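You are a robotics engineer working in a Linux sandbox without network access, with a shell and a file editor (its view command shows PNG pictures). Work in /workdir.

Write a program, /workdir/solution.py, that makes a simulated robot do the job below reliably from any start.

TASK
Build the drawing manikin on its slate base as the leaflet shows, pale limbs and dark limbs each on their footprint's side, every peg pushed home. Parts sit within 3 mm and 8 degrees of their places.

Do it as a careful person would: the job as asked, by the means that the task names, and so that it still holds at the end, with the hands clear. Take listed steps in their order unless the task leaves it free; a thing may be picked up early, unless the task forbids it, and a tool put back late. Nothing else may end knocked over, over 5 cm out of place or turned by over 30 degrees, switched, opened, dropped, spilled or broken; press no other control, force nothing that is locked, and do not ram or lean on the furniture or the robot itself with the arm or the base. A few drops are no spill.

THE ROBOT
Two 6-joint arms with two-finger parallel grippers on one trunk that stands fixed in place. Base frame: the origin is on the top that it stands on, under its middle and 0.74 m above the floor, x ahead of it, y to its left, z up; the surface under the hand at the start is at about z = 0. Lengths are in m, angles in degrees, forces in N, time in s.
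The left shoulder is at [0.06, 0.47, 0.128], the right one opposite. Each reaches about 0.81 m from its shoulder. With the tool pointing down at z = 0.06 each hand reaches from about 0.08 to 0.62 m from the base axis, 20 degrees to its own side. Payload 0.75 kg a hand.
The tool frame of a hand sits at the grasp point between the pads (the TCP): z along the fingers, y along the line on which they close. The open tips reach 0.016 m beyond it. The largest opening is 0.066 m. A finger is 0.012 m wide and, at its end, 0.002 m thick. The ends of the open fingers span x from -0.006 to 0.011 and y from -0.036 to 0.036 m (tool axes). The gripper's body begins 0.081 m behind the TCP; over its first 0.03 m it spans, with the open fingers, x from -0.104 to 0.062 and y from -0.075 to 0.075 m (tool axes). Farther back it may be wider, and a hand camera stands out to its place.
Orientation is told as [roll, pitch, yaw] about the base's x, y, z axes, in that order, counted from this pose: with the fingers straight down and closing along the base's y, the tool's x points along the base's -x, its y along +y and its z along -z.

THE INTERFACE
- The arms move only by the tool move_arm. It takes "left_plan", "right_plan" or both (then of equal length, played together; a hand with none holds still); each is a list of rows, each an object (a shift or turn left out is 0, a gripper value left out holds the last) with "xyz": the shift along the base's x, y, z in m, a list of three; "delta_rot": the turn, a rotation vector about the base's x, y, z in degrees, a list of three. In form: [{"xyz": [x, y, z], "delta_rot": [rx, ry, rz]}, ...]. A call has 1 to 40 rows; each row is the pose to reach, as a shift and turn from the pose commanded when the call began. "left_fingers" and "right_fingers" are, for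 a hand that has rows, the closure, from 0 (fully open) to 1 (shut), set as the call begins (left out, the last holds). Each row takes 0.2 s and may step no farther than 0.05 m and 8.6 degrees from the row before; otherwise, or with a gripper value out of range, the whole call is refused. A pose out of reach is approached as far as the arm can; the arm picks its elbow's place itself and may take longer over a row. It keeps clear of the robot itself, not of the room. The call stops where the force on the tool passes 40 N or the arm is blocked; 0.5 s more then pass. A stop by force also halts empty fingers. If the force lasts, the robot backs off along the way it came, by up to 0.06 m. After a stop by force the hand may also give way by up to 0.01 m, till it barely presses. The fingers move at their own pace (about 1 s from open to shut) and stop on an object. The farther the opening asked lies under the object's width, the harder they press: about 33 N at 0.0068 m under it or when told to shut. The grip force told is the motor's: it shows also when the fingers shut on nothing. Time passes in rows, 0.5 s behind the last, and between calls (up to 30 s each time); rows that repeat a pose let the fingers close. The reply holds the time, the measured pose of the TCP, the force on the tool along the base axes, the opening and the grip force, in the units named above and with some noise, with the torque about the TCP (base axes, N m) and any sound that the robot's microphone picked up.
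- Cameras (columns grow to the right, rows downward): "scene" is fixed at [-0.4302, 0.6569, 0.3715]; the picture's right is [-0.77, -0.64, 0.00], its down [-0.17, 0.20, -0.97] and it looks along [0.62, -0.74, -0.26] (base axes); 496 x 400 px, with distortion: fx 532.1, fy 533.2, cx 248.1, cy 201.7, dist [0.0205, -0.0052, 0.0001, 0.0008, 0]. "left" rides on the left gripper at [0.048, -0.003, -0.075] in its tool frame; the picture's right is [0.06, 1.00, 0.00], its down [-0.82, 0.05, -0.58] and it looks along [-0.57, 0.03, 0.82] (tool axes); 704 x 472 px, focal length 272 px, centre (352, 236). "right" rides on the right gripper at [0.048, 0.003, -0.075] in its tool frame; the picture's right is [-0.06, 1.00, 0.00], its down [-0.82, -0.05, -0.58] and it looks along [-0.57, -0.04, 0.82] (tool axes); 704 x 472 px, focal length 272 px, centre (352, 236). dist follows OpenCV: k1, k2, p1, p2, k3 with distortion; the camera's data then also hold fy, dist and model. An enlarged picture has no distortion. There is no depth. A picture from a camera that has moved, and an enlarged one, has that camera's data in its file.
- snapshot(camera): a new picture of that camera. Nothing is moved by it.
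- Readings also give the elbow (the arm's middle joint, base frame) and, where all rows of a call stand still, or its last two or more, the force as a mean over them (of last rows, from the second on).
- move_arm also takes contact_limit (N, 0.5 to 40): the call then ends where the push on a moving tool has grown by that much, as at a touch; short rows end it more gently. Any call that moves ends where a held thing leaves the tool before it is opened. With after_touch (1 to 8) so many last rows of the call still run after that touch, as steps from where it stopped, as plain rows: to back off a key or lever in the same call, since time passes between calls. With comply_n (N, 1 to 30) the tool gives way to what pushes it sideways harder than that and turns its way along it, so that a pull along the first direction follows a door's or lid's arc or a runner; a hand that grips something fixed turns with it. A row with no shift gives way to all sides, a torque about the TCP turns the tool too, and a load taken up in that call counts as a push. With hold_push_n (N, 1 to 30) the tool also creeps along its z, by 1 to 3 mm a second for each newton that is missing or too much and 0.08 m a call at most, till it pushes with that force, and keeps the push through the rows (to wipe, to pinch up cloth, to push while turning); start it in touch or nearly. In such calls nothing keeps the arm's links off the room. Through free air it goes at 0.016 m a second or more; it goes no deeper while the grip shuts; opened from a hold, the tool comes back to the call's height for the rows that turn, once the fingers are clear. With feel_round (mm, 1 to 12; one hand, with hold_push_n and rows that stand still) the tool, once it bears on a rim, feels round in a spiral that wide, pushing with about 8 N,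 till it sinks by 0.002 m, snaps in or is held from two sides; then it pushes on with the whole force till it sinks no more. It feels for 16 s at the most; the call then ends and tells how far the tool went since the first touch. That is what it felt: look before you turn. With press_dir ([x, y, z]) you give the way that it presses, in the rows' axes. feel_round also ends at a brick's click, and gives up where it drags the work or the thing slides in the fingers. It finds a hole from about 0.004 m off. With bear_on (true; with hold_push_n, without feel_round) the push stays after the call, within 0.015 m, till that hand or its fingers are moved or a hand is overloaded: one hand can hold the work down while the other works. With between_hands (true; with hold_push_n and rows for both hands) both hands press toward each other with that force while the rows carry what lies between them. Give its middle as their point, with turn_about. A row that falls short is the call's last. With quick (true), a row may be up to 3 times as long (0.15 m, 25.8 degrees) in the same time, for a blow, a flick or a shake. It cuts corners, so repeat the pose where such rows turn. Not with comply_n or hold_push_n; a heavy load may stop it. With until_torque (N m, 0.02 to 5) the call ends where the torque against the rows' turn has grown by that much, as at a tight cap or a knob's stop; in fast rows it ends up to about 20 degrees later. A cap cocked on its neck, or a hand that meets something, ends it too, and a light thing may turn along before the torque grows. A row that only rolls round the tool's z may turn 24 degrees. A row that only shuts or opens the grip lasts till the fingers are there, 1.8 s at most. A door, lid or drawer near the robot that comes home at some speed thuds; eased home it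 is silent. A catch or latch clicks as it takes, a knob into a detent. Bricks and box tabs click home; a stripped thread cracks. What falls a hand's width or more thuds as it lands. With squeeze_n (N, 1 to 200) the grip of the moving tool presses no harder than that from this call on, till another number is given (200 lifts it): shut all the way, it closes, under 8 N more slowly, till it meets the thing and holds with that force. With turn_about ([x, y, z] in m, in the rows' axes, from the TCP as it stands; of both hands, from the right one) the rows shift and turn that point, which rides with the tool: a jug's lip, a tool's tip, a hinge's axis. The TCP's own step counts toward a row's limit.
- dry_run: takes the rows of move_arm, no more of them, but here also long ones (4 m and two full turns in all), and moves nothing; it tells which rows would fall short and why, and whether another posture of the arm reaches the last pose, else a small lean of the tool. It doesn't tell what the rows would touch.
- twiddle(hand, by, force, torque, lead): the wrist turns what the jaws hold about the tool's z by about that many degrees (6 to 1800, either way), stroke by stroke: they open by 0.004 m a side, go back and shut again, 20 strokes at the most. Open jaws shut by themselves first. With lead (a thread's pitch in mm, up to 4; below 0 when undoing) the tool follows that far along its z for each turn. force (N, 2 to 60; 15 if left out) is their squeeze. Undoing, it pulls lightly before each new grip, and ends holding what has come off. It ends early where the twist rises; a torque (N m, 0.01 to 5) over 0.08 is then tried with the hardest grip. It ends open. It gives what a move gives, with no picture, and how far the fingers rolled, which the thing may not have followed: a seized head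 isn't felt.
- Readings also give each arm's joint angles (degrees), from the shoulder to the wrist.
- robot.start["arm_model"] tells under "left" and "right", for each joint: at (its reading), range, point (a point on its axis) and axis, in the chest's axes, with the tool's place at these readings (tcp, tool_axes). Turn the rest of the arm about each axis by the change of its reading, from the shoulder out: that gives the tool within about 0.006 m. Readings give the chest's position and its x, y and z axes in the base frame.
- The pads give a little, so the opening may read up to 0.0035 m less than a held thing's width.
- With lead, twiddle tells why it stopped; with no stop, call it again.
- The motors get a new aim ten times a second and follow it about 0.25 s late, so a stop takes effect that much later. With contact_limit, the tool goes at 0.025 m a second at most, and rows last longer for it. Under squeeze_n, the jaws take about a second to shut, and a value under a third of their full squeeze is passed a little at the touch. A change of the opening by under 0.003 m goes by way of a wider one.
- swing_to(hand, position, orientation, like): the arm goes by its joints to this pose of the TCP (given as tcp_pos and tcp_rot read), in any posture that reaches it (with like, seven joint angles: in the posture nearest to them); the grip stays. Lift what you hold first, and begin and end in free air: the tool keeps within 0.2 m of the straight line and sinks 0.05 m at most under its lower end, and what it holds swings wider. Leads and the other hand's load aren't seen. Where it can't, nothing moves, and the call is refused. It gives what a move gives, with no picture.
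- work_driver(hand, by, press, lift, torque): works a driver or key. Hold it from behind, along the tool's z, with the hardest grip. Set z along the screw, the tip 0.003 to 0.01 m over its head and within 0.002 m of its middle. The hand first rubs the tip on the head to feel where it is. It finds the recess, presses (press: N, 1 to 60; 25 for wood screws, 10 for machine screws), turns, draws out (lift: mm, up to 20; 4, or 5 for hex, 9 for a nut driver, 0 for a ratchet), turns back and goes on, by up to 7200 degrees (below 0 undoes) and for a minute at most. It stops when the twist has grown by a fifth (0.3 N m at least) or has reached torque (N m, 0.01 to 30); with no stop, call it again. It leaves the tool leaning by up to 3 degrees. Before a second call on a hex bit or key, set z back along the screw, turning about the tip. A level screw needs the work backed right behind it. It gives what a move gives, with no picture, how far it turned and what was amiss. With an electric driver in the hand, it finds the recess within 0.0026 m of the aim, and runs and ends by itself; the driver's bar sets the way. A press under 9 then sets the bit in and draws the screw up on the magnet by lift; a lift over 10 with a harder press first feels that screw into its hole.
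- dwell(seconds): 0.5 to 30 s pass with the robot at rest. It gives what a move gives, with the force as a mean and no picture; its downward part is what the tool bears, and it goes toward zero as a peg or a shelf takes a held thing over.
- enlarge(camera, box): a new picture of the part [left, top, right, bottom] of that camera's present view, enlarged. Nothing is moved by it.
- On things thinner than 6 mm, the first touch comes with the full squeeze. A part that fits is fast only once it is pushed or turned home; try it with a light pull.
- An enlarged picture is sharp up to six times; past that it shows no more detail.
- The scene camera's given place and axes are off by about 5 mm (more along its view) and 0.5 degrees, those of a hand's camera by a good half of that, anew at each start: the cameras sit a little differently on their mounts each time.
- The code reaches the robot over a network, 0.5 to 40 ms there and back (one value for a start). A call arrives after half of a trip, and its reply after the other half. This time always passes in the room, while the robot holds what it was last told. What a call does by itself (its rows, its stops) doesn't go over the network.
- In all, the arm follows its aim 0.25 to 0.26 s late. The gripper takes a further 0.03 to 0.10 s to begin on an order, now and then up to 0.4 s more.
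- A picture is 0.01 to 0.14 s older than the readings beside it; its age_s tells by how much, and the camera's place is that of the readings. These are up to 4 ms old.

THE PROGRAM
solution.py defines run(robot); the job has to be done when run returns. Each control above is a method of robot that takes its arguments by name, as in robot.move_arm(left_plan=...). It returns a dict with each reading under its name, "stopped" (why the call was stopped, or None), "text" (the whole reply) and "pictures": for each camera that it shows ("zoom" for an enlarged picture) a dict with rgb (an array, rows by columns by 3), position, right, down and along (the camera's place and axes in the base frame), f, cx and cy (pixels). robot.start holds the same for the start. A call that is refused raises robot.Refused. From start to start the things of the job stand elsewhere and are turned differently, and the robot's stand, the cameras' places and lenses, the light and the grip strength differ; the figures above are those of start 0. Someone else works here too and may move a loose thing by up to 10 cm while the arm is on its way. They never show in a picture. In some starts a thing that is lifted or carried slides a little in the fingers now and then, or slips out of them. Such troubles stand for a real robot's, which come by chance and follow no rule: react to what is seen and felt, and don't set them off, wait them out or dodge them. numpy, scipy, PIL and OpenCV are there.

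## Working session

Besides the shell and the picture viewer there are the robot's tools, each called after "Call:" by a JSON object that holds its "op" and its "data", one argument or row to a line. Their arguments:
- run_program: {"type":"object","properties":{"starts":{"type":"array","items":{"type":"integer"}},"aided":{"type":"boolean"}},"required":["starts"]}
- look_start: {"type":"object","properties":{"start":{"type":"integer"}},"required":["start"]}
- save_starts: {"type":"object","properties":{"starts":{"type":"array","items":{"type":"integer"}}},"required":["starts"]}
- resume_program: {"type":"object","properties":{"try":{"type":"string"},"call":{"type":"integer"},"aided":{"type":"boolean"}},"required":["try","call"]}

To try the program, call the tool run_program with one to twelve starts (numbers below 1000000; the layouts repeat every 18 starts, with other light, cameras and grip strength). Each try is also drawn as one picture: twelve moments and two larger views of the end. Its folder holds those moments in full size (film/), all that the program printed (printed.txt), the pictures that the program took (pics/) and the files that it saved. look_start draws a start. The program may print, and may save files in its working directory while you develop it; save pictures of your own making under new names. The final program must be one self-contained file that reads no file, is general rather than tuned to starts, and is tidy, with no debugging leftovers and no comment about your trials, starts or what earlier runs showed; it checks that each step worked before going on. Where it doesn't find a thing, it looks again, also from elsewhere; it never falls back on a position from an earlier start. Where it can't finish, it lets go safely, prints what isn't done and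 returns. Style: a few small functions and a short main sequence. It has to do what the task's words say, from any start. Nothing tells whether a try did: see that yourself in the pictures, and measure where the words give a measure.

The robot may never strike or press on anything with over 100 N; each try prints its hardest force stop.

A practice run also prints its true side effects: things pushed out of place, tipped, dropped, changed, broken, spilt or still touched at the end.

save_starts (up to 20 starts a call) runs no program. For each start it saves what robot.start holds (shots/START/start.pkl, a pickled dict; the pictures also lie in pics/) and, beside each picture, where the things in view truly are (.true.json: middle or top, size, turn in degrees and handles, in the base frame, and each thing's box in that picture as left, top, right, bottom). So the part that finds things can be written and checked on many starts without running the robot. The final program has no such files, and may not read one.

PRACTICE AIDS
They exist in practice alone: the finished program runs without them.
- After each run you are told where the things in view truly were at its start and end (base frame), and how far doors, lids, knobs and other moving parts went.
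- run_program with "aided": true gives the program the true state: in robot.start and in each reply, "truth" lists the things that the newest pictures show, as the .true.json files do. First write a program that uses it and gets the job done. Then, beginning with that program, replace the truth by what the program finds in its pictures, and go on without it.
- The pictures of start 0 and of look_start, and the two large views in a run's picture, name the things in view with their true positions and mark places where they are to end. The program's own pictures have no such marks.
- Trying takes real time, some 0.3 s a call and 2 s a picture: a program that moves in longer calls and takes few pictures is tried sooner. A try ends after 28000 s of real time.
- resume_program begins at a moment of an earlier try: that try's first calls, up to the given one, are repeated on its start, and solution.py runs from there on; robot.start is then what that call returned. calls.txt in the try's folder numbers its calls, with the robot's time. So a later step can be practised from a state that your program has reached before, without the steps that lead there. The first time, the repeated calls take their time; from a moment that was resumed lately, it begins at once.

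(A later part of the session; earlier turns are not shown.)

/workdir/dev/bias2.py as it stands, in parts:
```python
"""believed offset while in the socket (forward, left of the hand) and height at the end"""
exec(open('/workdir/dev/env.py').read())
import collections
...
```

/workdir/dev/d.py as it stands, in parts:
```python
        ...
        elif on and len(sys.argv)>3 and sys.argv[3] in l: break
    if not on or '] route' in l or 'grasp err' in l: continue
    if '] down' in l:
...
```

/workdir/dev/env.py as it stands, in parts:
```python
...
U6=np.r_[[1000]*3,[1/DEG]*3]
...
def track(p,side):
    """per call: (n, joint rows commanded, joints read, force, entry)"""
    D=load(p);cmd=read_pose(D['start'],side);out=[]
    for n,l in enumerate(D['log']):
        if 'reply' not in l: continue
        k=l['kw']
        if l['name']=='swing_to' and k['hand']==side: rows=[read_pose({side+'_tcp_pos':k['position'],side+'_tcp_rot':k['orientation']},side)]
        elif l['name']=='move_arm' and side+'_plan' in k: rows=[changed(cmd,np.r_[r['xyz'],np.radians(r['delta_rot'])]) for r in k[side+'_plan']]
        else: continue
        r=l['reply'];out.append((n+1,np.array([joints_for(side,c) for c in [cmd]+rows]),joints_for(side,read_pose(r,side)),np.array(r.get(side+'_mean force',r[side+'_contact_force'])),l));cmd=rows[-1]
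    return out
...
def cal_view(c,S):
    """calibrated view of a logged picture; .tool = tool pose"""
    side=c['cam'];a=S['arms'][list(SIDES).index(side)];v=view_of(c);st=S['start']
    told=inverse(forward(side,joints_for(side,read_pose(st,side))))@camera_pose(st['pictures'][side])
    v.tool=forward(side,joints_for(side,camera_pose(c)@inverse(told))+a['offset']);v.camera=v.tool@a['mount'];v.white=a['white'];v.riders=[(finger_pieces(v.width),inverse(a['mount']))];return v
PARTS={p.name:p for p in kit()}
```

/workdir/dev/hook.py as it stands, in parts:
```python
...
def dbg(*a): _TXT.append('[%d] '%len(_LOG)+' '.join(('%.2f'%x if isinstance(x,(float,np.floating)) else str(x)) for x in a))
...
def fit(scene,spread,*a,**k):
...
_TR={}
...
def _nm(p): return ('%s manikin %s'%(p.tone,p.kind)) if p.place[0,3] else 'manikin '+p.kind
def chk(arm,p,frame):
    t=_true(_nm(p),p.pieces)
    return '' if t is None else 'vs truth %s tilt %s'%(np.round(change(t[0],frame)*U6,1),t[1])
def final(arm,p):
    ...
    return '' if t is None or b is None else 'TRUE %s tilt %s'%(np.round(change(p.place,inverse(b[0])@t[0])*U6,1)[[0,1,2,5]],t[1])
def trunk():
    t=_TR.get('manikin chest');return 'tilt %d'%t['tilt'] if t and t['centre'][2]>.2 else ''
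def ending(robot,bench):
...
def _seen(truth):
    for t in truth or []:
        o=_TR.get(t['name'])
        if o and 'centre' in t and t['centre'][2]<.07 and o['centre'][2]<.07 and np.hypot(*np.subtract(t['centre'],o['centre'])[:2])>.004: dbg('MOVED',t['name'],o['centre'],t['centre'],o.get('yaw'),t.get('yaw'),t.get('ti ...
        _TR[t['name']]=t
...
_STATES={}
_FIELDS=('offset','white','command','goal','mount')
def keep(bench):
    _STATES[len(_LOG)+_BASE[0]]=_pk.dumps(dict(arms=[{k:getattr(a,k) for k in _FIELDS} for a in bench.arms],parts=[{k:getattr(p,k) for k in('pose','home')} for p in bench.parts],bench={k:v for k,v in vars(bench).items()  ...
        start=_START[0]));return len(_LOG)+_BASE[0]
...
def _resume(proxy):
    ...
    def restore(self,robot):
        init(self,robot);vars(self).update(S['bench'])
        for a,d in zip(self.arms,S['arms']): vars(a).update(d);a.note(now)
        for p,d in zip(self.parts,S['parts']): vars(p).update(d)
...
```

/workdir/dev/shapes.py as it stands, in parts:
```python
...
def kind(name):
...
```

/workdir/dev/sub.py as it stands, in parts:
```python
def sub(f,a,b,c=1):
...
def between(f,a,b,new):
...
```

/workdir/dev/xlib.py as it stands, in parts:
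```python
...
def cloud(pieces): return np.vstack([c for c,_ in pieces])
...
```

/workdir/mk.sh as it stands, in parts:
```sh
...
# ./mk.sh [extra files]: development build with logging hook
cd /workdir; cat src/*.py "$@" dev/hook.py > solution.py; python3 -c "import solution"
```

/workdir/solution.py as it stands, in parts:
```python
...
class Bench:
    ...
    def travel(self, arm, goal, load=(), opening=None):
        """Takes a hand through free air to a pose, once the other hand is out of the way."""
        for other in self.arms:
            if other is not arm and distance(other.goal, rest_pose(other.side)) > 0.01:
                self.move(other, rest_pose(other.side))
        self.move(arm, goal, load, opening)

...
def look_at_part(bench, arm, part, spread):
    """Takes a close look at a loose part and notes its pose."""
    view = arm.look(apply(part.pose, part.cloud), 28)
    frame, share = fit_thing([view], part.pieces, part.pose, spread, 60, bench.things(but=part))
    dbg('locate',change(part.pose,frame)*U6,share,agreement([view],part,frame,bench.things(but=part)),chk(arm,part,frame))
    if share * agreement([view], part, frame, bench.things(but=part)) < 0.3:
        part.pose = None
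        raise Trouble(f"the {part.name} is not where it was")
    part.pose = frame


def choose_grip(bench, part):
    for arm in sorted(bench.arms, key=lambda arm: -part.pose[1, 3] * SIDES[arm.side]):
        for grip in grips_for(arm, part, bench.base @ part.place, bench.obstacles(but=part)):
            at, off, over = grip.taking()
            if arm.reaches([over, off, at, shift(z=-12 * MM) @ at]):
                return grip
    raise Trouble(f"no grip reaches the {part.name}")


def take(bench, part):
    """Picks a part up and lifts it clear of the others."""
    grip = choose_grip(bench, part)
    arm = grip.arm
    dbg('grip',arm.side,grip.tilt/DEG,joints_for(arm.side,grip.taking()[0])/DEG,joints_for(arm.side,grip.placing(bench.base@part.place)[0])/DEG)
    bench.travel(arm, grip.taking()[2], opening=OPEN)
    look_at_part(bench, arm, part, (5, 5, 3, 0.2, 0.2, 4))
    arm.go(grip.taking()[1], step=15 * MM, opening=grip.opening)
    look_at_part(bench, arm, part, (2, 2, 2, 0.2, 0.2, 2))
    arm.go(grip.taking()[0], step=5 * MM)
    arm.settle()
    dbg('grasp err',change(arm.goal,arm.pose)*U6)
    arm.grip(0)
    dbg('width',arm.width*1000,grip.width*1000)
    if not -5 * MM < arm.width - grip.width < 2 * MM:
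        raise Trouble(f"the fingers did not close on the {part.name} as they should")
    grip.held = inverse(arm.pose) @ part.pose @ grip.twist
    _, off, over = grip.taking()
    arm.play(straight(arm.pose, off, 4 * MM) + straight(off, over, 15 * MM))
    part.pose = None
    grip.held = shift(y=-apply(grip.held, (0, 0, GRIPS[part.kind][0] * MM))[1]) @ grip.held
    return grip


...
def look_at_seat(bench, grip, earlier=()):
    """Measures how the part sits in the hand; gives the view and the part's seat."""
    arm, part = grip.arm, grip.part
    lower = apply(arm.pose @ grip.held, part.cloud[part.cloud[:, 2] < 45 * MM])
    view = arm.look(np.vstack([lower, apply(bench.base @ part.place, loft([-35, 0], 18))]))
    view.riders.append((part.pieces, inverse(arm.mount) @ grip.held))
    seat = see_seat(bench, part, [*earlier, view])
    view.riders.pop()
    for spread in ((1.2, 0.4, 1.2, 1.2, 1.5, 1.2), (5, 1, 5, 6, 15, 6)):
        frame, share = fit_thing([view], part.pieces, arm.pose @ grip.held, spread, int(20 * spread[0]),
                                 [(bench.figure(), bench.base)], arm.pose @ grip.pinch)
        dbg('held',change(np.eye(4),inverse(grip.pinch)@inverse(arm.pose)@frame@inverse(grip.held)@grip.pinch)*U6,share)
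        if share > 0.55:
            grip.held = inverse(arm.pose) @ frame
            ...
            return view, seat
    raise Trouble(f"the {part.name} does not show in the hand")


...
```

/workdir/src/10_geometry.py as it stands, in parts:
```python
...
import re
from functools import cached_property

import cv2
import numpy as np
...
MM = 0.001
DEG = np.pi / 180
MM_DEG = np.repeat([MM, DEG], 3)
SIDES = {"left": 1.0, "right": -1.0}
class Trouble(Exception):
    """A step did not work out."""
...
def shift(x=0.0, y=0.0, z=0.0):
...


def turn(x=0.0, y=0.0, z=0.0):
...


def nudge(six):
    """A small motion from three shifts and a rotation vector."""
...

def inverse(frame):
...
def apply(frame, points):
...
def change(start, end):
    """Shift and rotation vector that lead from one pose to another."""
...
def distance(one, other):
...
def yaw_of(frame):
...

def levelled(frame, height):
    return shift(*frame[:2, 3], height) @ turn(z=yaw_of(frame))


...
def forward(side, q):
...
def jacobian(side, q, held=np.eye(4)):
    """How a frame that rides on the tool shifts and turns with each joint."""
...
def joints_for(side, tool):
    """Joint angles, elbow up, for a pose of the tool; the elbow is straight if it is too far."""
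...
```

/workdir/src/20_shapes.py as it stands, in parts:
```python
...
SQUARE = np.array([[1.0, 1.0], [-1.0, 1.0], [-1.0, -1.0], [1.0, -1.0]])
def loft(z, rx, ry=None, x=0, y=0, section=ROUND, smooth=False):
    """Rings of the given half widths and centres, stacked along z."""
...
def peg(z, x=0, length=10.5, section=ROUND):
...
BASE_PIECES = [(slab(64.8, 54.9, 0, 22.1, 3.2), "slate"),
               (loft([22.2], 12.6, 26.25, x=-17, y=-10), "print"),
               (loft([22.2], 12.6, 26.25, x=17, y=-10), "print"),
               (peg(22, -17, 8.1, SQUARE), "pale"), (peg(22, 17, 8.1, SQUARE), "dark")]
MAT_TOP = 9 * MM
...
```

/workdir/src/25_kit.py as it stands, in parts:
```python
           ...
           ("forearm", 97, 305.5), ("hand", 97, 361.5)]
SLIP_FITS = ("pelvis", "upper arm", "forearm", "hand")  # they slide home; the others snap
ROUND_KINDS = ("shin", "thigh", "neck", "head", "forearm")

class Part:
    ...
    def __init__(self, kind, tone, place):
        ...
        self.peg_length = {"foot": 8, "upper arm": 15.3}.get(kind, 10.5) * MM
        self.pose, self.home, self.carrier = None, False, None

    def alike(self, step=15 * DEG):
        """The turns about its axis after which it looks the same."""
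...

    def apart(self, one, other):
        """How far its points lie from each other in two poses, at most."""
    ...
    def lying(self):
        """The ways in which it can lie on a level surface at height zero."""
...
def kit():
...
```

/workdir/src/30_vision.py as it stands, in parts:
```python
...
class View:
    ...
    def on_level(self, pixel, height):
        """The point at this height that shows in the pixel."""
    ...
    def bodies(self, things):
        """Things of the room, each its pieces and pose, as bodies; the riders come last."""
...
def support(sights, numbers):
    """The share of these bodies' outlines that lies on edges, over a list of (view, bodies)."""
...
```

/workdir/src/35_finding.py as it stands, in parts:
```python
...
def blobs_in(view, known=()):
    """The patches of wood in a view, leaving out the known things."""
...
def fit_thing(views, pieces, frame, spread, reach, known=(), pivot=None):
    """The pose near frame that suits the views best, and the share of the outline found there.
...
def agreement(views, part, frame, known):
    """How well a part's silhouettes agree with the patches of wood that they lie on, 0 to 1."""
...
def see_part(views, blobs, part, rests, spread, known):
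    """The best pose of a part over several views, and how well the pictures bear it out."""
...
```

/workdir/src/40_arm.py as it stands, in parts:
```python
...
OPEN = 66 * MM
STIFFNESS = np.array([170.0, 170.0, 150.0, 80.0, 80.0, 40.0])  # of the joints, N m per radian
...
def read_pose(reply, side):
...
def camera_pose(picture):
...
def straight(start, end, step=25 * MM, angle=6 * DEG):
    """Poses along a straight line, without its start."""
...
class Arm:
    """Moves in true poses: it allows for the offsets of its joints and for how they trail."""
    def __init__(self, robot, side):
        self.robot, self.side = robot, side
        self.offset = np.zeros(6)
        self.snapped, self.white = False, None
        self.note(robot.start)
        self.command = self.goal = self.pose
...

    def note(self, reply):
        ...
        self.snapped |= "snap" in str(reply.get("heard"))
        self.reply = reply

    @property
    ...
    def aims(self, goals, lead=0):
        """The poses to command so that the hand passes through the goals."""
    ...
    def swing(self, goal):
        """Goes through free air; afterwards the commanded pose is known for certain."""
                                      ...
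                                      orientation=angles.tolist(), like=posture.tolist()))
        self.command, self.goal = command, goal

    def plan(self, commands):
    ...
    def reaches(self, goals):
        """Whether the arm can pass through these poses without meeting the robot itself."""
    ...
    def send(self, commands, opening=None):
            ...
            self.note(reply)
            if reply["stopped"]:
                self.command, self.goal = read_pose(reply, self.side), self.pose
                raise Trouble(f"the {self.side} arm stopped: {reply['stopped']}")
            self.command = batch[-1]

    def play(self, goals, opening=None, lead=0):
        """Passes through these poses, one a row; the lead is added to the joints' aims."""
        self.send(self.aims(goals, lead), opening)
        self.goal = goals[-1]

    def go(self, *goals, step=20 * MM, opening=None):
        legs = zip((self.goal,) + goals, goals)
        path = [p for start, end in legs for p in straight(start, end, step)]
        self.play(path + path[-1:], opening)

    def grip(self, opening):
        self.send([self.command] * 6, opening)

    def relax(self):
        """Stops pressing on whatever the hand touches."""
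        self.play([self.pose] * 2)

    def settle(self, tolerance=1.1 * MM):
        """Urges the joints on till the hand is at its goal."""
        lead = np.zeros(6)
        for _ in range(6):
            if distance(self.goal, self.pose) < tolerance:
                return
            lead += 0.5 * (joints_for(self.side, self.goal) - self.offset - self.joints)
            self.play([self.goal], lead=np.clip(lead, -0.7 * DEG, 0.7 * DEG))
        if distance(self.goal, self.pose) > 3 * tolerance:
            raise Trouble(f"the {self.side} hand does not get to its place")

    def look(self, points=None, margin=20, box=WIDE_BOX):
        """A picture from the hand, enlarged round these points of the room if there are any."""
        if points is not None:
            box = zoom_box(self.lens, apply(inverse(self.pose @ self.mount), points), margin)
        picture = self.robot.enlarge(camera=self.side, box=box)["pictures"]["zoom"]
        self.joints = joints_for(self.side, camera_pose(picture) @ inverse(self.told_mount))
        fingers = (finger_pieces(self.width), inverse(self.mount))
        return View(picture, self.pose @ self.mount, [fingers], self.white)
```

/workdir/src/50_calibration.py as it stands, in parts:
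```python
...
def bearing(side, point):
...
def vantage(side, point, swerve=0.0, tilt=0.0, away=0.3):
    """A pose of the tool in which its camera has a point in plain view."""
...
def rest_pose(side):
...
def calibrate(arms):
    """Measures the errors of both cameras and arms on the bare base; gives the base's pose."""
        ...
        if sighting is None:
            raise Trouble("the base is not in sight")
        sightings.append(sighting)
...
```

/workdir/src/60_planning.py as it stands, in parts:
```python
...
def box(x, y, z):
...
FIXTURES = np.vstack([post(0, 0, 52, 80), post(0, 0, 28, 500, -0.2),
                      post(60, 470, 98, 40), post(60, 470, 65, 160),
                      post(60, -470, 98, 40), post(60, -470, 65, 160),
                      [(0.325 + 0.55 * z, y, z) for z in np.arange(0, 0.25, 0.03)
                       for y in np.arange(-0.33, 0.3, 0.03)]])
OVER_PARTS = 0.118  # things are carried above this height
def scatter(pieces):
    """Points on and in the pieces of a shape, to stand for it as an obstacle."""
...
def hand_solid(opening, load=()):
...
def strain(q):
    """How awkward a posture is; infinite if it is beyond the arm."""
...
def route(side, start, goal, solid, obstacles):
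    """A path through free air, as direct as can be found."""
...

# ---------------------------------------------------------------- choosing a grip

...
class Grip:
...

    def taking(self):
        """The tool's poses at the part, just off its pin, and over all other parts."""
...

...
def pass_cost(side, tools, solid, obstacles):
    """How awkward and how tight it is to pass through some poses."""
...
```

View /tmp/a.png

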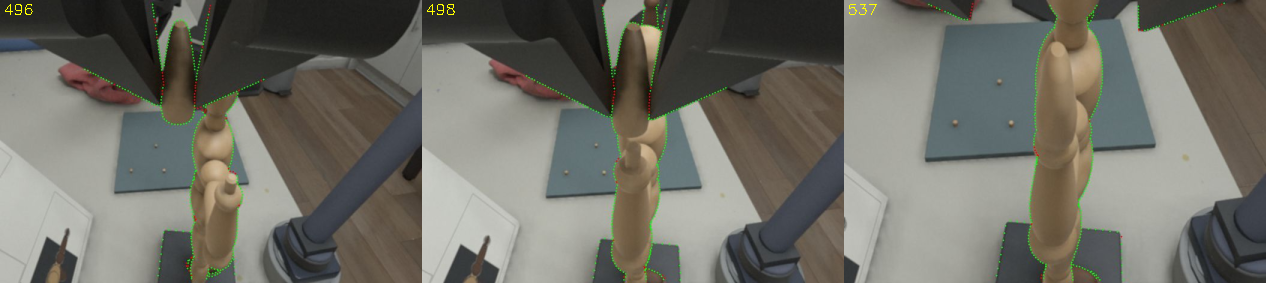

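```bash
cd /workdir && mkdir -p bak && cp -r src bak/src_029
python3 - <<'E'
exec(open('dev/sub.py').read())
# ---- kit
sub('src/25_kit.py','''SLIP_FITS = ("pelvis", "upper arm", "forearm", "hand")  # they slide home; the others snap
''','''# These kinds slide home and keep some play (three shifts in mm, three turns); the others snap.
PLAY = {"pelvis": (0.4, 0.4, 0.5, 0.3, 0.4, 0.8), "upper arm": (0.3, 0.3, 0.5, 0.7, 1, 1.5),
        "forearm": (0.3, 0.3, 0.5, 1.2, 1.2, 0.01), "hand": (0.3, 0.3, 0.5, 1.2, 1.2, 8)}
''')
sub('src/25_kit.py','''        self.pose, self.home, self.carrier = None, False, None
''','''        self.carrier = None  # the part on whose peg it goes
        self.pose = self.first_pose = None  # while it is loose
        self.mounted = self.snapped = self.home = False
''')
sub('src/25_kit.py','''    def alike(self''','''    def rests_on(self, other):
        return self is other or (self.carrier is not None and self.carrier.rests_on(other))

    def alike(self''')
sub('src/10_geometry.py','''def levelled(''','''def lean_of(frame):
    return np.arccos(np.clip(frame[2, 2], -1, 1))


def levelled(''')
# ---- arm
sub('src/40_arm.py','''        self.offset = np.zeros(6)
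        self.snapped, self.white = False, None
''','''        self.offset = self.urge = np.zeros(6)
        self.snapped = self.adrift = False
        self.white = None
''')
sub('src/40_arm.py','''        self.reply = reply
''','''        self.holds = reply[self.side + "_grip_force"] > 8 and self.width > 2.5 * MM
        self.reply = reply #dbg
''')
sub('src/40_arm.py','''        self.command, self.goal = command, goal
''','''        self.command, self.goal, self.adrift = command, goal, False
''')
between('src/40_arm.py','''            if reply["stopped"]:''','''    def look(''','''            self.command = batch[-1]
            if reply["stopped"] or "out of reach" in reply["text"]:
                self.adrift = True
            if reply["stopped"]:
                self.command, self.goal = read_pose(reply, self.side), self.pose
                raise Trouble(reply["stopped"])

    def play(self, goals, opening=None, lead=0):
        """Passes through these poses, one a row; the lead is added to the joints' aims."""
        self.send(self.aims(goals, lead), opening)
        self.goal = goals[-1]

    def go(self, *goals, step=20 * MM, opening=None):
        legs = zip((self.goal,) + goals, goals)
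        path = [p for start, end in legs for p in straight(start, end, step)]
        self.play(path + path[-1:], opening)
        self.urge = np.zeros(6)

    def grip(self, opening):
        self.send([self.command] * 6, opening)

    def relax(self):
        """Stops pressing on whatever the hand touches."""
        self.play([self.pose] * 2)

    def settle(self, tolerance=1.1 * MM):
        """Urges the joints on till the hand is at its goal."""
        for _ in range(6):
            if distance(self.goal, self.pose) < tolerance:
                return
            behind = joints_for(self.side, self.goal) - self.offset - self.joints
            self.urge = np.clip(self.urge + behind / 2, -0.7 * DEG, 0.7 * DEG)
            self.play([self.goal], lead=self.urge)
        if distance(self.goal, self.pose) > 3.5 * MM:
            raise Trouble(f"the {self.side} hand does not get to its place")

''')
sub('src/40_arm.py','''        self.joints = joints_for(self.side, camera_pose(picture) @ inverse(self.told_mount))
''','')
# ---- planning
between('src/60_planning.py','# ---------------------------------------------------------------- choosing a grip',None,'''def pass_cost(side, tools, solid, obstacles, roomy=18 * MM):
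    """How awkward and how tight it is to pass through some poses."""
    cost = max(strain(joints_for(side, tool)) for tool in tools)
    if cost == np.inf:
        return cost
    path = [tools[0]] + [p for a, b in zip(tools, tools[1:]) for p in straight(a, b)]
    clearance = min(solid.clearance(tool, obstacles, roomy) for tool in path)
    return np.inf if clearance < roomy - 15 * MM else cost + 6 * (1 - clearance / roomy) ** 2


def cheapest_first(options):
    """From pairs of a cost and an option, the options that can be had at all."""
    return [option for cost, option in sorted(options, key=lambda pair: pair[0]) if cost < np.inf]


# ---------------------------------------------------------------- choosing a grip

ACROSS_Y = [turn(z=angle) for angle in (0, np.pi)]
ACROSS_X = [turn(z=angle) for angle in (np.pi / 2, -np.pi / 2)]
ROUND_Z = [turn(z=angle * DEG) for angle in range(0, 360, 10)]
ROUND_X = [turn(x=angle * DEG) @ way for angle in range(0, 360, 5) for way in ACROSS_Y]
# Where each kind can be held: the point (x, z), its width there and how far the finger tips pass
# the point, all in mm, and the ways in which they can close. Parts are fitted by their first hold.
HOLDS = {"foot": [(0, 20.5, 17, 4.5, ROUND_Z)],
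         "shin": [(0, 43, 22, 10, ROUND_Z)],
         "thigh": [(0, 45, 27.5, 10, ROUND_Z)],
         "pelvis": [(0, 14, 35.5, 7, ACROSS_Y), (0, 41, 31, 6, ROUND_Z)],
         "chest": [(0, 36, 38, 8, ACROSS_Y), (0, 49, 56.5, 6, ACROSS_X), (0, 68, 6, 4, ROUND_Z)],
         "neck": [(0, 10, 18, 4, ROUND_Z), (0, 25, 6, 3, ROUND_Z)],
         "head": [(0, 28, 32, 8, ROUND_Z)],
         "upper arm": [(0, 9.5, 24, 4.5, ACROSS_Y), (25, 9, 18, 3, ROUND_X)],
         "forearm": [(0, 16, 17.5, 8, ROUND_Z), (0, 28, 16, 4, ROUND_Z)],
         "hand": [(0, 16, 13, 5, ACROSS_Y), (0, 30, 20.5, 3, ACROSS_X)]}
LEAST_BITE = 2.5
FINGER_TIP = MM * np.array([3.5, 0, 16.3])


class Grip:
    """A way to hold a part: which arm, and how the part then sits in its tool's frame."""

    def __init__(self, arm, part, hold, way, tilt, bite, seating=np.eye(4)):
        x, z, width = MM * np.array(hold[:3])
        self.arm, self.part, self.seating = arm, part, seating
        self.pinch = shift(*FINGER_TIP) @ shift(z=-bite * MM)
        self.held = self.pinch @ inverse(shift(x, 0, z) @ way @ turn(y=np.pi - tilt))
        self.width, self.opening = width, min(OPEN, width + (9 if bite < 4 else 16) * MM)

    def load(self):
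        return [apply(self.held, cloud) for cloud in self.part.coarse]

    def taking(self, lies=None):
        """The tool's poses at the loose part, just off its pin, and over all other parts."""
        lies = self.part.pose if lies is None else lies
        at = lies @ inverse(self.held)
        lean = np.clip(np.pi - lean_of(at) - 15 * DEG, 0, 40 * DEG)
        outward = -at[:2, 2] / max(np.linalg.norm(at[:2, 2]), 1e-6)
        rise = max(OVER_PARTS - 16 * MM - apply(lies, self.part.cloud)[:, 2].min(), 0.02)
        off = shift(z=16 * MM) @ at
        return at, off, shift(*outward * np.tan(lean) * rise, rise) @ off

    def placing(self, seat):
        """The tool's poses with the part home, just over its peg, and standing off."""
        at = seat @ self.seating @ inverse(self.held)
        over = shift(z=self.part.peg_length + 10 * MM) @ at
        return at, over, shift(z=15 * MM) @ over @ shift(0, 25 * MM * SIDES[self.arm.side], -25 * MM)


def fitting_grips(arm, part, seat, obstacles):
    """For each way and tilt in which a part can be held at its seat: the cost, both, and its turn."""
    hold = HOLDS[part.kind][0]
    beside_seat = obstacles[np.linalg.norm(obstacles - seat[:3, 3], axis=1) > 35 * MM]
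    liked = (10 if part.kind == "foot" else 28) * DEG
    hand = hand_solid(Grip(arm, part, hold, np.eye(4), 0, hold[3]).opening)
    for way, tilt in product(hold[4][:1 if part.round else None], np.arange(0, 75, 5) * DEG):
        grips = [Grip(arm, part, hold, way, tilt, hold[3], twist) for twist in part.alike()]
        costs = [pass_cost(arm.side, grip.placing(seat), hand, beside_seat) for grip in grips]
        if min(costs) < np.inf:
            cost = 2 * min(costs) + ((tilt - liked) / (15 * DEG)) ** 2
            yield cost, way, tilt, grips[np.argmin(costs)].seating


def grips_for(arm, part, lies, seat, obstacles):
    """The grips with which an arm can both take a standing part and fit it, the easiest first."""
    hold, options = HOLDS[part.kind][0], []
    for cost, way, tilt, seating in fitting_grips(arm, part, seat, obstacles):
        for bite in (hold[3], LEAST_BITE):
            grips = [Grip(arm, part, hold, twist @ way, tilt, bite, seating @ twist.T)
                     for twist in part.alike()]
            hand, laden = (hand_solid(grips[0].opening, load) for load in ((), grips[0].load()))
            for grip in grips if hand.lowest(grips[0].taking(lies)[0]) > lies[2, 3] + MM else ():
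                about_face = not part.round and grip.seating[0, 0] < 0
                options.append((cost + pass_cost(arm.side, grip.taking(lies), laden, obstacles)
                                + 5 * about_face + 8 * (bite < hold[3]), grip))
    dbg('costs',np.sort([c for c,g in options])[:4])
    return cheapest_first(options)


def resting(grip, frame):
    """The held part, turned from this pose as far upright as the hand allows, at height zero."""
    hand = hand_solid(grip.opening)
    upward = Rotation.align_vectors([0, 0, 1], frame[:3, 2])[0].as_rotvec()
    for share in np.linspace(1, 0, 25):
        turned = turn(*share * upward) @ pose(frame[:3, :3])
        sole = apply(turned, grip.part.cloud)[:, 2].min()
        lowest = hand.lowest(turned @ inverse(grip.held)) - MM
        if lowest > sole - (0 if share == 1 else 5 * MM):
            break
    return shift(z=-min(sole, lowest)) @ turned


def righting_grips(arm, part, obstacles):
    """The grips for a part that lies any way; those that stand it up best come first."""
    ground, options = apply(part.pose, part.cloud)[:, 2].min(), []
    own = apply(part.pose, np.vstack([part.cloud, scatter(part.pieces)]))
    for hold, bite in ((hold, bite) for hold in HOLDS[part.kind] for bite in {hold[3], 4.5, LEAST_BITE}):
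        sample = Grip(arm, part, hold, np.eye(4), 0, bite)
        hands = [hand_solid(sample.opening), hand_solid(sample.width + 3 * MM)]
        for way, tilt in product(hold[4], np.arange(-30, 180, 4) * DEG):
            slant = abs((part.pose @ way)[2, 1])
            if slant > (0.6 if hold[4] is ROUND_X else 0.2):
                continue
            grip = Grip(arm, part, hold, way, tilt, bite)
            at = part.pose @ inverse(grip.held)
            if hands[0].lowest(at) > ground and all(hand.clearance(at, own) > 0 for hand in hands):
                cost = pass_cost(arm.side, grip.taking(), hands[0], obstacles)
                if cost < np.inf:
                    rest = resting(grip, part.pose)
                    cost += lean_of(rest) / (2 * DEG) + 8 * (rest @ inverse(grip.held))[2, 2]
                    options.append((cost + 10 * slant**2 + 10 / bite + 40 / hold[2], grip))
    return cheapest_first(options)


''')
sub('src/10_geometry.py','from functools import cached_property\n','from functools import cached_property\nfrom itertools import product\n')
E
cat > src/70_bench.py <<'E'
# ---------------------------------------------------------------- the figure so far

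class Figure:
    """The base and the parts that are mounted on it, each with its play on its peg."""

    def __init__(self, parts, base, play=()):
        self.parts, self.base, self.play = parts, base, dict(play)

    def mounted(self):
        return [part for part in self.parts if part.mounted]

    def seat(self, part):
        """The pose in which a part sits squarely on its carrier."""
        if part.carrier is None:
            return self.base @ part.place
        return self.pose(part.carrier) @ inverse(part.carrier.place) @ part.place

    def pose(self, part):
        return self.seat(part) @ nudge(self.play[part]) if part in self.play else self.seat(part)

    def things(self):
        return [(BASE_PIECES, self.base)] + [(part.pieces, self.pose(part)) for part in self.mounted()]

    def sights(self, views):
        things = self.things()
        return [(view, view.bodies(things)) for view in views]

    def shows(self, views, part):
        """How well the views bear out a mounted part, or the base if the part is None."""
        return support(self.sights(views), [([None] + self.mounted()).index(part)])

    def fitted(self, views, part, doubt=4.0, tipping=0.4):
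        """The figure as the views show it, sought within some mm of doubt round a part's place."""
        spreads = {other: np.array(PLAY.get(other.kind, (0.2,) * 6)) for other in self.mounted()
                   if other.kind in PLAY or other is part}
        for other, spread in spreads.items():
            spread[2] = 2.5 if other is part else spread[2]
            spread[4] = tipping if other.kind == "pelvis" else spread[4]
        spread = np.ravel(np.array([(doubt,) * 3 + (0.3, 0.3, 0.5), *spreads.values()]) * MM_DEG)

        def varied(values):
            first, *others = np.pad(values, (0, len(spread) - len(values))).reshape(-1, 6)
            base = self.base @ part.place @ nudge(first) @ inverse(part.place)
            return Figure(self.parts, base, zip(spreads, others))

        def scene(values):
            return varied(values).sights(views)

        rough = fit(scene, spread[:12], reach=60, blurs=(4,))
        return varied(fit(scene, spread, np.pad(rough, (0, len(spread) - len(rough)))))

    def refound(self, view):
        """The figure with its base where a wide view shows it, also if it was pushed aside."""
        pieces = [(apply(inverse(self.base) @ frame, cloud), tone)
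                  for pieces, frame in self.things()[:5] for cloud, tone in pieces]
        steps = product(np.linspace(-0.1, 0.1, 7), np.linspace(-0.1, 0.1, 7), (0, -0.3, 0.3))
        for x, y, yaw in sorted(steps, key=lambda step: np.linalg.norm(step * np.array([1, 1, 0.2]))):
            guess = shift(x, y) @ levelled(self.base, 0) @ turn(z=yaw)
            base = fit_thing([view], pieces, guess, (12, 12, 2, 0.3, 0.3, 6), 40)[0]
            if Figure(self.parts, base).shows([view], None) > 0.55:
                return Figure(self.parts, base)
        raise Trouble("the base is not in sight")


# ---------------------------------------------------------------- what is where

# Points of an arm's own side to look at (x, y), each with the tool's tilt in degrees.
NEAR_VIEWS = [(0.08, 0.3, -20), (0.15, 0.15, -5), (0.16, 0.25, -5), (0.19, 0.32, -18)]
FAR_VIEWS = [(0.03, 0.14, -5), (0.12, 0.03, 20), (0.28, 0.04, 15), (0.3, 0.18, 0), (0.4, 0.32, 0),
             (0.28, 0.42, -10), (0.45, 0.52, 0), (0.22, 0.6, -10)]
PINNED_KINDS = ("shin", "thigh", "neck", "head", "forearm", "hand")  # the mats have pins for them


class Bench:
    """The arms and what they have seen of the figure and the loose parts."""

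    def __init__(self, robot):
        self.arms = [Arm(robot, side) for side in SIDES]
        self.parts = kit()
        self.figure = None
        self.grip = None  # of the hand that is at work

    def arms_for(self, frame):
        """Both arms, the nearer first."""
        return sorted(self.arms, key=lambda arm: -frame[1, 3] * SIDES[arm.side])

    def things(self, but=None):
        loose = [(part.pieces, part.pose) for part in self.parts if part.pose is not None]
        return [thing for thing in self.figure.things() + loose
                if but is None or thing[0] is not but.pieces]

    def obstacles(self, but=None):
        pins = [apply(part.first_pose, loft([0, 8], 3, section=SQUARE)) for part in self.parts
                if part.kind in PINNED_KINDS and part.first_pose is not None
                and (part.pose is None or part.apart(part.pose, part.first_pose) > 12 * MM)]
        return np.vstack([FIXTURES, *pins] + [apply(frame, scatter(pieces))
                                              for pieces, frame in self.things(but)])

    def move(self, arm, goal, load=(), opening=None):
        path = route(arm.side, arm.goal, goal, hand_solid(OPEN, load), self.obstacles())
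        arm.play(path + [goal], opening)

    def park(self, arm, load=()):
        if np.abs(change(arm.goal, rest_pose(arm.side))).max() > 0.01:
            self.move(arm, rest_pose(arm.side), load)
        if arm.adrift:
            arm.swing(rest_pose(arm.side))

    def travel(self, arm, goal, load=(), opening=None):
        """Takes a hand through free air to a pose, once the other hand is out of the way."""
        self.park(next(other for other in self.arms if other is not arm))
        if arm.adrift:
            self.park(arm, load)
        self.move(arm, goal, load, opening)

    def face(self, arm, point, away, swerves, tilt):
        """Takes a hand to where it sees a point, about from one of the wanted sides (degrees)."""
        hand, obstacles, options = hand_solid(OPEN), self.obstacles(), []
        for swerve, aside, lean in product(swerves, range(-45, 46, 15), range(-20, 41, 10)):
            tool = vantage(arm.side, point, (swerve + aside) * DEG, (tilt + lean) * DEG, away)
            if hand.lowest(tool) > OVER_PARTS:
                cost = pass_cost(arm.side, [tool], hand, obstacles, 45 * MM)
                options.append((cost + (aside / 10) ** 2 + (lean / 10) ** 2, tool))
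        for tool in cheapest_first(options)[:1]:
            self.travel(arm, tool, opening=OPEN)
            return True
        return False

    def survey(self, arm, places):
        """Looks over an arm's own side of the table, notes the parts that stand there, gives the views."""
        views = [arm.look() for x, y, tilt in places
                 if self.face(arm, np.array([x, y * SIDES[arm.side], 0.02]), 0.3, [0], tilt)]
        for part in self.parts:
            if places is NEAR_VIEWS and part.pose is not None and self.arms_for(part.pose)[0] is arm:
                part.pose = None
        for part in sorted(self.parts, key=lambda part: -part.volume):
            if part.pose is None and not part.mounted:
                blobs = [blob for view in views for blob in blobs_in(view, self.things())
                         if view.on_level(blob.centre, 0.03)[1] * SIDES[arm.side] > 0]
                frame, belief = see_part(views, blobs, part, [shift(z=MAT_TOP)],
                                         (4, 4, 3, 0.3, 0.3, 8), self.things())
                if frame is not None: dbg('seen',part.name,belief,chk(arm,part,frame))
                if belief > 0.6:
                    part.note(frame)
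        return views

    def examine(self, part, frame):
        """Looks closely, from several sides, at what may be a part, and notes how it lies."""
        arm = self.arms_for(frame)[0]
        around = apply(frame, part.middle) + box(*[(-45, 45)] * 2, (0,))
        views = [arm.look(around) for swerve, tilt in ((-70, 20), (0, -15), (70, 20))
                 if self.face(arm, around.mean(0), 0.24, [swerve], tilt)]
        frame, belief = see_fallen(views, part, self.things(but=part))
        if frame is not None: dbg('examined',part.name,belief,lean_of(frame)/DEG,chk(arm,part,frame))
        part.pose = None
        if belief > 0.65:
            part.note(frame)

    def search(self, part):
        """Looks for a part, standing or fallen, first on the mats and then all round."""
        side = self.figure.base @ part.place if part.first_pose is None else part.first_pose
        for places, arm in product((NEAR_VIEWS, FAR_VIEWS), self.arms_for(side)):
            views = self.survey(arm, places)
            frame, belief = see_fallen(views, part, self.things(but=part))
            if frame is not None: dbg('fallen',part.name,belief,lean_of(frame)/DEG,chk(arm,part,frame))
            if belief > 0.45:
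                self.examine(part, frame)
            if part.pose is not None:
                return
        raise Trouble(f"the {part.name} is nowhere to be seen")

    def free_spots(self, part):
        """Points of the mats, between the places where the parts first stood, the freest first."""
        obstacles, options = self.obstacles(but=part)[:, :2], []
        stood = [other.first_pose[:2, 3] for other in self.parts if other.first_pose is not None]
        for a, b in product(stood, stood):
            if a[1] * b[1] > 0:
                spot = (2 * a + b) / 3
                options.append((-np.linalg.norm(obstacles - spot, axis=1).min(), spot))
        spots = []
        for spot in cheapest_first(options):
            if all(np.linalg.norm(spot - other) > 25 * MM for other in spots):
                spots.append(spot)
        return spots


E
cat > src/80_job.py <<'E'
# ---------------------------------------------------------------- taking and putting down

def look_at_part(bench, arm, part, doubt):
    """Takes a close look at a loose part and notes its pose."""
    view, others = arm.look(apply(part.pose, part.cloud), 28), bench.things(but=part)
    tipping = 0.2 if lean_of(part.pose) < 8 * DEG else 1.5
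    spread = (doubt, doubt, 2.5, tipping, tipping, doubt)
    frame, share = fit_thing([view], part.pieces, part.pose, spread, 60, others)
    dbg('locate',change(part.pose,frame)*U6,share,agreement([view],part,frame,others),chk(arm,part,frame))
    if share * agreement([view], part, frame, others) < 0.3:
        part.pose = None
        raise Trouble(f"the {part.name} is not where it was")
    part.pose = frame


def within_reach(grip, lies):
    """Whether the robot's own body lets the hand get at a part in this pose."""
    if abs(grip.arm.width - grip.opening) > 2 * MM and not grip.arm.holds:
        grip.arm.grip(grip.opening)
    at, off, over = grip.taking(lies)
    return grip.arm.reaches([over, off, at, at @ shift(z=3 * MM)])


def take(bench, grip):
    """Picks a part up and lifts it clear of the others."""
    arm, part = grip.arm, grip.part
    dbg('grip',arm.side,180-lean_of(grip.held)/DEG,joints_for(arm.side,grip.taking()[0])/DEG,joints_for(arm.side,grip.placing(bench.figure.seat(part))[0])/DEG)
    bench.travel(arm, grip.taking()[2], opening=OPEN)
    look_at_part(bench, arm, part, 5)
    bench.grip = grip
    arm.go(grip.taking()[1], step=12 * MM, opening=grip.opening)
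    look_at_part(bench, arm, part, 2)
    lies, part.pose = part.pose, None
    arm.go(grip.taking(lies)[0], step=5 * MM)
    arm.settle()
    dbg('grasp err',change(arm.goal,arm.pose)*U6)
    arm.grip(0)
    dbg('width',arm.width*1000,grip.width*1000)
    if not (arm.holds and -5 * MM < arm.width - grip.width < 2 * MM):
        arm.grip(grip.opening)
        raise Trouble(f"the fingers did not close on the {part.name} as they should")
    grip.closed_on(lies)
    at, off, over = grip.taking(arm.pose @ grip.held)
    arm.play(straight(at, off, 4 * MM) + straight(off, over, 15 * MM))


def rests_for(bench, grip, frame):
    """Poses on the mats in which a part, now in this pose, can be put down with a grip."""
    arm, part = grip.arm, grip.part
    rest = resting(grip, frame)
    rest = shift(*-apply(rest, part.middle)[:2]) @ rest
    laden, obstacles = hand_solid(grip.opening, grip.load()), bench.obstacles(but=part)
    rests = [shift(*spot, MAT_TOP) @ turn(z=yaw * DEG) @ rest
             for spot, yaw in product(bench.free_spots(part), range(0, 360, 15))]
    return cheapest_first((pass_cost(arm.side, grip.taking(rest), laden, obstacles, 24 * MM), rest)
                          for rest in rests)


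def put_down(bench, grip, rest):
    """Sets the held part down gently, and takes the hand away."""
    arm = grip.arm
    at, off, over = grip.taking(rest)
    dbg('put',arm.side,lean_of(rest)/DEG,joints_for(arm.side,at)/DEG,rest[:3,3]*1000)
    bench.travel(arm, over, grip.load())
    arm.go(off, step=12 * MM)
    descend(grip, rest, -2 * MM, 1)
    arm.relax()
    arm.grip(grip.opening)
    arm.go(off, over, step=10 * MM)
    bench.grip, grip.part.pose = None, rest


def fitting_grip(bench, part, lies):
    """The best grip that takes a part from this pose to its peg, or None."""
    if lean_of(lies) > 8 * DEG:
        return None
    grips = (grip for arm in bench.arms_for(lies)
             for grip in grips_for(arm, part, lies, bench.figure.seat(part), bench.obstacles(but=part)))
    return next((grip for grip in grips if within_reach(grip, lies)), None)


def stand_up(bench, part):
    """Sets a part that has fallen, or stands awkwardly, on a free spot of a mat."""
    for arm in bench.arms_for(part.pose):
        for grip in righting_grips(arm, part, bench.obstacles(but=part))[:12]:
            for rest in rests_for(bench, grip, part.pose)[:12] if within_reach(grip, part.pose) else ():
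                if within_reach(grip, rest) and (lean_of(rest) > 8 * DEG
                                                 or fitting_grip(bench, part, rest)):
                    take(bench, grip)
                    put_down(bench, grip, rest)
                    bench.examine(part, rest)
                    return
    part.pose = None
    raise Trouble(f"no grip reaches the {part.name}")


def fetch(bench, part):
    """Finds a part and takes it up so that it can be fitted; gives the grip."""
    for _ in range(4):
        if part.pose is None:
            bench.search(part)
        grip = fitting_grip(bench, part, part.pose)
        if grip is not None:
            take(bench, grip)
            return grip
        stand_up(bench, part)
    raise Trouble(f"the {part.name} does not stay standing")


# ---------------------------------------------------------------- setting a part on its peg

def look_at_seat(bench, grip, earlier=(), doubt=4.0, tipping=0.4):
    """Notes how the figure stands and how the part sits in the hand; gives the view."""
    arm, part = grip.arm, grip.part
    lower = apply(arm.pose @ grip.held, part.cloud[part.cloud[:, 2] < 45 * MM])
    view = arm.look(np.vstack([lower, apply(bench.figure.seat(part), loft([-35, 0], 18))]))
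    view.riders.append((part.pieces, inverse(arm.mount) @ grip.held))
    figure = bench.figure.fitted([*earlier, view], part, doubt, tipping)
    dbg('figure',change(bench.figure.seat(part),figure.seat(part))*U6,figure.shows([*earlier, view], part.carrier),plays(figure))
    if figure.shows([*earlier, view], part.carrier) < 0.45:
        raise Trouble(f"the peg for the {part.name} is not where it was")
    bench.figure = figure
    view.riders.pop()
    for spread in ((1.2, 0.4, 1.2, 1.2, 1.5, 1.2), (5, 1, 5, 6, 15, 8)):
        frame, share = fit_thing([view], part.pieces, arm.pose @ grip.held, spread, int(20 * spread[0]),
                                 figure.things(), arm.pose @ grip.pinch)
        dbg('held',change(np.eye(4),inverse(grip.pinch)@inverse(arm.pose)@frame@inverse(grip.held)@grip.pinch)*U6,share)
        if share > 0.55:
            grip.held = inverse(arm.pose) @ frame
            view.riders.append((part.pieces, inverse(arm.mount) @ grip.held))
            return view
    raise Trouble(f"the {part.name} does not show in the hand")


def descend(grip, seat, floor, most, steer=True):
    """Lowers the part to a height over its seat, pushing with so many N at most; true if it got there."""
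    arm, push, waited = grip.arm, 0.0, 0
    arm.snapped = False
    height = change(seat, arm.pose @ grip.held)[2]
    while height > floor and waited < 3 and not arm.snapped:
        moves = jacobian(arm.side, arm.joints + arm.offset, grip.held)
        drop = np.clip(abs(height - grip.part.peg_length) / 2, 1.5 * MM, 3.5 * MM)
        arm.play([shift(z=max(height - drop, floor - MM)) @ seat @ inverse(grip.held)],
                 lead=arm.urge - push * moves[2] / STIFFNESS)
        miss = change(seat, arm.pose @ grip.held)
        dbg('down',miss*U6,push,arm.reply[arm.side+'_contact_force'],trunk())
        if height - miss[2] < 0.5 * MM:
            push, waited = min(push + 0.5 + most / 10, most), waited + (push >= most)
        elif height - miss[2] > drop + MM:
            push /= 2
        height = miss[2]
        if steer:
            arm.urge = arm.urge - 0.4 * np.linalg.solve(moves, miss * (1, 1, 0, 1, 1, 1))
    grip.part.snapped |= arm.snapped
    return height <= floor or arm.snapped


def peg_is_in(bench, grip):
    """An arm of the figure gives way under a part that has missed its peg: the trunk tips."""
    if grip.part.kind not in ("forearm", "hand"):
        return True
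    before = bench.figure
    look_at_seat(bench, grip, doubt=0.5, tipping=2.5)
    sunk, bench.figure = -change(before.seat(grip.part), bench.figure.seat(grip.part))[2], before
    height = change(before.seat(grip.part), grip.arm.pose @ grip.held)[2]
    dbg('sunk',sunk*1000,height*1000,trunk())
    return sunk < (grip.part.peg_length - height) / 2


def set_on_peg(bench, grip):
    """Carries a part to the figure and lowers it till the peg is in its socket."""
    arm, part = grip.arm, grip.part
    bench.figure = Figure(bench.parts, levelled(bench.figure.base, 0))
    bench.travel(arm, grip.placing(bench.figure.seat(part))[2], grip.load())
    outward = np.sign(part.place[0, 3] or -SIDES[arm.side])
    for aside in np.array([0, 0.8, -0.8, 0, 1.4, -1.4]) + 0.3 * (part.kind in ("forearm", "hand")):
        view = look_at_seat(bench, grip)
        arm.go(grip.placing(bench.figure.seat(part))[1], step=10 * MM)
        look_at_seat(bench, grip, [view])
        seat = bench.figure.seat(part) @ shift(outward * aside * MM)
        arrived = descend(grip, seat @ grip.seating, part.peg_length - 3.7 * MM,
                          2 if part.kind in PLAY else 4)
        if arrived and peg_is_in(bench, grip):
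            part.mounted = True
            return
        dbg('MISSED',final(arm,part))
        lifted = shift(z=grip.placing(seat)[1][2, 3] - arm.pose[2, 3]) @ arm.pose
        arm.play(straight(arm.pose, lifted, 3 * MM))
        arm.go(grip.placing(seat)[2], step=10 * MM)
    raise Trouble(f"the {part.name} does not find its peg")


def push_home(bench, grip):
    """Pushes a part that is on its peg all the way down; an arm of the figure is drawn straight."""
    part, seat = grip.part, bench.figure.seat(grip.part)
    if part.kind not in PLAY:
        if not part.snapped:
            descend(grip, seat @ grip.seating, -4 * MM, 14, steer=False)
    else:
        place = bench.figure.base @ part.place
        x, y, z = apply(inverse(place), seat[:3, 3])
        seat = place @ shift(x, y - np.clip(y, -2 * MM, 2 * MM), z)
        floor = 0.6 * MM if part.kind in ("forearm", "hand") else -0.7 * MM
        descend(grip, seat @ grip.seating, floor, 1.5, steer=part.kind != "pelvis")
    grip.arm.relax()


def let_go(bench, grip):
    """Opens the fingers and backs away into free air."""
    arm = grip.arm
    arm.grip(grip.opening)
    back = shift(z=10 * MM) @ arm.pose @ shift(z=-60 * MM)
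    arm.go(back, shift(z=max(20 * MM, OVER_PARTS + 20 * MM - back[2, 3])) @ back, step=12 * MM)
    bench.grip = None


# ---------------------------------------------------------------- checking and mending

def look_at_figure(bench, part):
    """Looks aslant at the base and at a part's place, and notes how the figure stands."""
    base = levelled(bench.figure.base, 0)
    place = base @ part.place
    for arm in bench.arms_for(base @ shift(20 * part.place[0, 3])):
        along = np.degrees(yaw_of(base) - bearing(arm.side, place[:3, 3]))
        swerves = (along + 90) % 180 - 90 + np.array([-40, 40])
        if bench.face(arm, (base + place)[:3, 3] / 2, 0.26 + 0.42 * place[2, 3], swerves, 30):
            bench.figure = bench.figure.refound(arm.look())
            top = apply(bench.figure.seat(part), np.vstack([part.cloud, loft([-35], 18)]))
            views = [arm.look(np.vstack([top, apply(bench.figure.base, BASE_PIECES[0][0])]), 8),
                     arm.look(top, 8)]
            bench.figure = bench.figure.fitted(views, part, 3, 1)
            return views
    raise Trouble("neither hand gets a view of the figure")


def misfit(bench, part):
    """How far a mounted part is seen to be from its place, as a share of what the task allows."""
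    views = look_at_figure(bench, part)
    off = inverse(bench.figure.base @ part.place) @ bench.figure.pose(part)
    dbg('check',change(shift(*part.middle),off@shift(*part.middle))*U6,bench.figure.shows(views,None),bench.figure.shows(views,part),final(None,part),plays(bench.figure))
    if bench.figure.shows(views, part) < 0.35:
        for other in bench.parts:
            if other.rests_on(part):
                other.mounted = other.snapped = other.home = False
        raise Trouble(f"the {part.name} has come off")
    angle = lean_of(off) if part.round else np.linalg.norm(change(np.eye(4), off)[3:])
    return max(np.linalg.norm(apply(off, part.middle) - part.middle) / (3 * MM), angle / (8 * DEG))


def reseat(bench, part):
    """Takes hold of a mounted part again, turns it to its place and pushes it home."""
    hold, options = HOLDS[part.kind][0], []
    for arm in bench.arms:
        options += [(cost, Grip(arm, part, hold, way, tilt, hold[3], seating)) for cost, way, tilt, seating
                    in fitting_grips(arm, part, bench.figure.pose(part), bench.obstacles(but=part))]
    if not options:
        raise Trouble(f"no grip reaches the mounted {part.name}")
    grip = cheapest_first(options)[0]
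    arm, back = grip.arm, shift(z=-55 * MM)
    bench.travel(arm, grip.placing(bench.figure.pose(part))[0] @ back, opening=OPEN)
    view = arm.look(apply(bench.figure.pose(part), np.vstack([part.cloud, loft([-35], 18)])))
    seen = bench.figure.fitted([view], part, 3, 1)
    bench.figure.base = shift(*change(bench.figure.pose(part), seen.pose(part))[:3]) @ bench.figure.base
    at = grip.placing(bench.figure.pose(part))[0]
    bench.grip = grip
    arm.go(at @ back, at, step=8 * MM, opening=grip.opening)
    arm.settle(0.8 * MM)
    arm.grip(0)
    grip.closed_on(bench.figure.pose(part) @ grip.seating)
    goal = grip.placing(bench.figure.base @ part.place)[0]
    arm.go(shift(z=max(arm.pose[2, 3] - goal[2, 3], 0)) @ goal)
    arm.settle(0.8 * MM)
    push_home(bench, grip)
    let_go(bench, grip)


def build_on(bench, part):
    """Mounts a part unless it is on its peg already, and makes sure that it is home."""
    if not part.mounted:
        grip = fetch(bench, part)
        set_on_peg(bench, grip)
        push_home(bench, grip)
        let_go(bench, grip)
    for allowed in (0.6, 0.6, 0.8, 1.0):
        fast = part.snapped or part.kind in PLAY or allowed > 0.6
        if misfit(bench, part) < allowed and fast:
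            part.home = True
            return
        dbg('RESEAT')
        reseat(bench, part)
    raise Trouble(f"the {part.name} does not stay in its place")


def recover(bench, part):
    """After a trouble: frees the hand that was at work and looks where the figure is."""
    grip = bench.grip
    if grip is not None and grip.arm.holds and not grip.part.mounted:
        grip.arm.go(shift(z=25 * MM) @ grip.arm.pose, step=5 * MM)
        rests = rests_for(bench, grip, grip.arm.pose @ grip.held)
        rest = next((rest for rest in rests if within_reach(grip, rest)), None)
        if rest is None:
            raise Trouble(f"there is no room to put the {grip.part.name} down")
        put_down(bench, grip, rest)
        bench.examine(grip.part, rest)
    elif grip is not None:
        let_go(bench, grip)
    if part.carrier is None:
        look_at_figure(bench, part)
    else:
        part.carrier.home = False


def run(robot):
    bench = Bench(robot)
    if bench.figure is None:
        bench.figure = Figure(bench.parts, calibrate(bench.arms))
        for arm in bench.arms[::-1]:
            bench.survey(arm, NEAR_VIEWS)
    troubles = 0
    while troubles < 6 and not all(part.home for part in bench.parts):
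        part = next(part for part in bench.parts if not part.home)
        dbg('=====',part.name,keep(bench))
        try:
            build_on(bench, part)
        except Trouble as trouble:
            print(trouble)
            dbg('TROUBLE',trouble)
            troubles += 1
            recover(bench, part)
    for part in bench.parts[9:10]+bench.parts[-2:]:
        if part.home: misfit(bench, part)
    for arm in bench.arms:
        bench.park(arm)
    dbg('END',ending(robot,bench))
E
python3 - <<'E'
exec(open('dev/sub.py').read())
sub('src/60_planning.py','''    def taking(self''','''    def closed_on(self, frame):
        """Notes how a part that was in this pose sits between the shut fingers."""
        point = apply(inverse(self.held), self.pinch[:3, 3])
        held = inverse(self.arm.pose) @ frame
        self.held = shift(y=-apply(held, point)[1]) @ held

    def taking(self''')
sub('src/25_kit.py','''    def rests_on(''','''    def note(self, frame):
        """Notes where it is; of the poses that look alike, always the same one."""
        self.pose = max((frame @ twist for twist in self.alike()), key=lambda f: f[0, 0] - f[1, 0])
        if self.first_pose is None and lean_of(frame) < 8 * DEG:
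            self.first_pose = self.pose

    def rests_on(''')
open('src/35_finding.py','a').write('''def see_fallen(views, part, known):
    """The same for a part that may stand or lie, on a mat or beside it."""
    blobs = [blob for view in views for blob in blobs_in(view, known)]
    found = [see_part(views, blobs, part, [shift(z=MAT_TOP / 2) @ rest], (4, 4, 6, tip, tip, 8), known)
             for rest, tip in [(np.eye(4), 0.3)] + [(rest, 7) for rest in part.lying()]]
    return max(found, key=lambda item: item[1])


''')
sub('dev/hook.py',"for k in('pose','home')}","for k in('pose','home','first_pose','mounted','snapped')}")
sub('dev/hook.py',"bench={k:v for k,v in vars(bench).items() if k not in('arms','parts','robot')}","base=bench.figure.base")
sub('dev/hook.py',"vars(self).update(S['bench'])","self.figure=Figure(self.parts,S['base'])")
sub('dev/hook.py',"'goal','mount')","'goal','mount','adrift')")
sub('dev/hook.py',"def trunk():","""def plays(f): return ' '.join('%s(%.1f,%.1f,%.1f,%.1f)'%(p.tone[0]+p.kind[0],*(v*U6)[2:]) for p,v in f.play.items())
def trunk():""")
sub('dev/hook.py',"""    return '' if t is None else 'vs truth""","""    if t is not None and t[1]>8:
        V=np.vstack([c for c,_ in p.pieces]);return 'vs truth mid %s tilt %s'%(np.round((apply(frame,(V.min(0)+V.max(0))/2)-_TR[_nm(p)]['centre'])*1e3,1),t[1])
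    return '' if t is None else 'vs truth""")
sub('dev/hook.py',"o['centre'],t['centre'],o.get","np.round(np.array(o['centre'])*1e3).astype(int),np.round(np.array(t['centre'])*1e3).astype(int),o.get")
sub('dev/env.py',"v.tool=forward(side,joints_for(side,camera_pose(c)@inverse(told))+a['offset'])","v.tool=forward(side,v.joints+a['offset'])")
E
./mk.sh && python3 - <<'E'
exec(open('/workdir/dev/env.py').read())
for p in kit():
    if p.tone=='pale': print(p.name,[(round(lean_of(r)/DEG),round(np.arctan2(r[2,1],r[2,0])/DEG)) for r in p.lying()])
E
```

```text
pale foot [(93, -5), (93, -175), (41, -115), (41, -65)]
pale shin [(89, 34)]
pale thigh [(90, -11)]
pelvis [(95, -97)]
chest [(93, 98)]
neck [(97, 34), (180, 180)]
head [(84, 79)]
pale upper arm [(115, -93), (115, 93)]
pale forearm [(92, 124)]
pale hand [(98, -96), (98, 96)]
```

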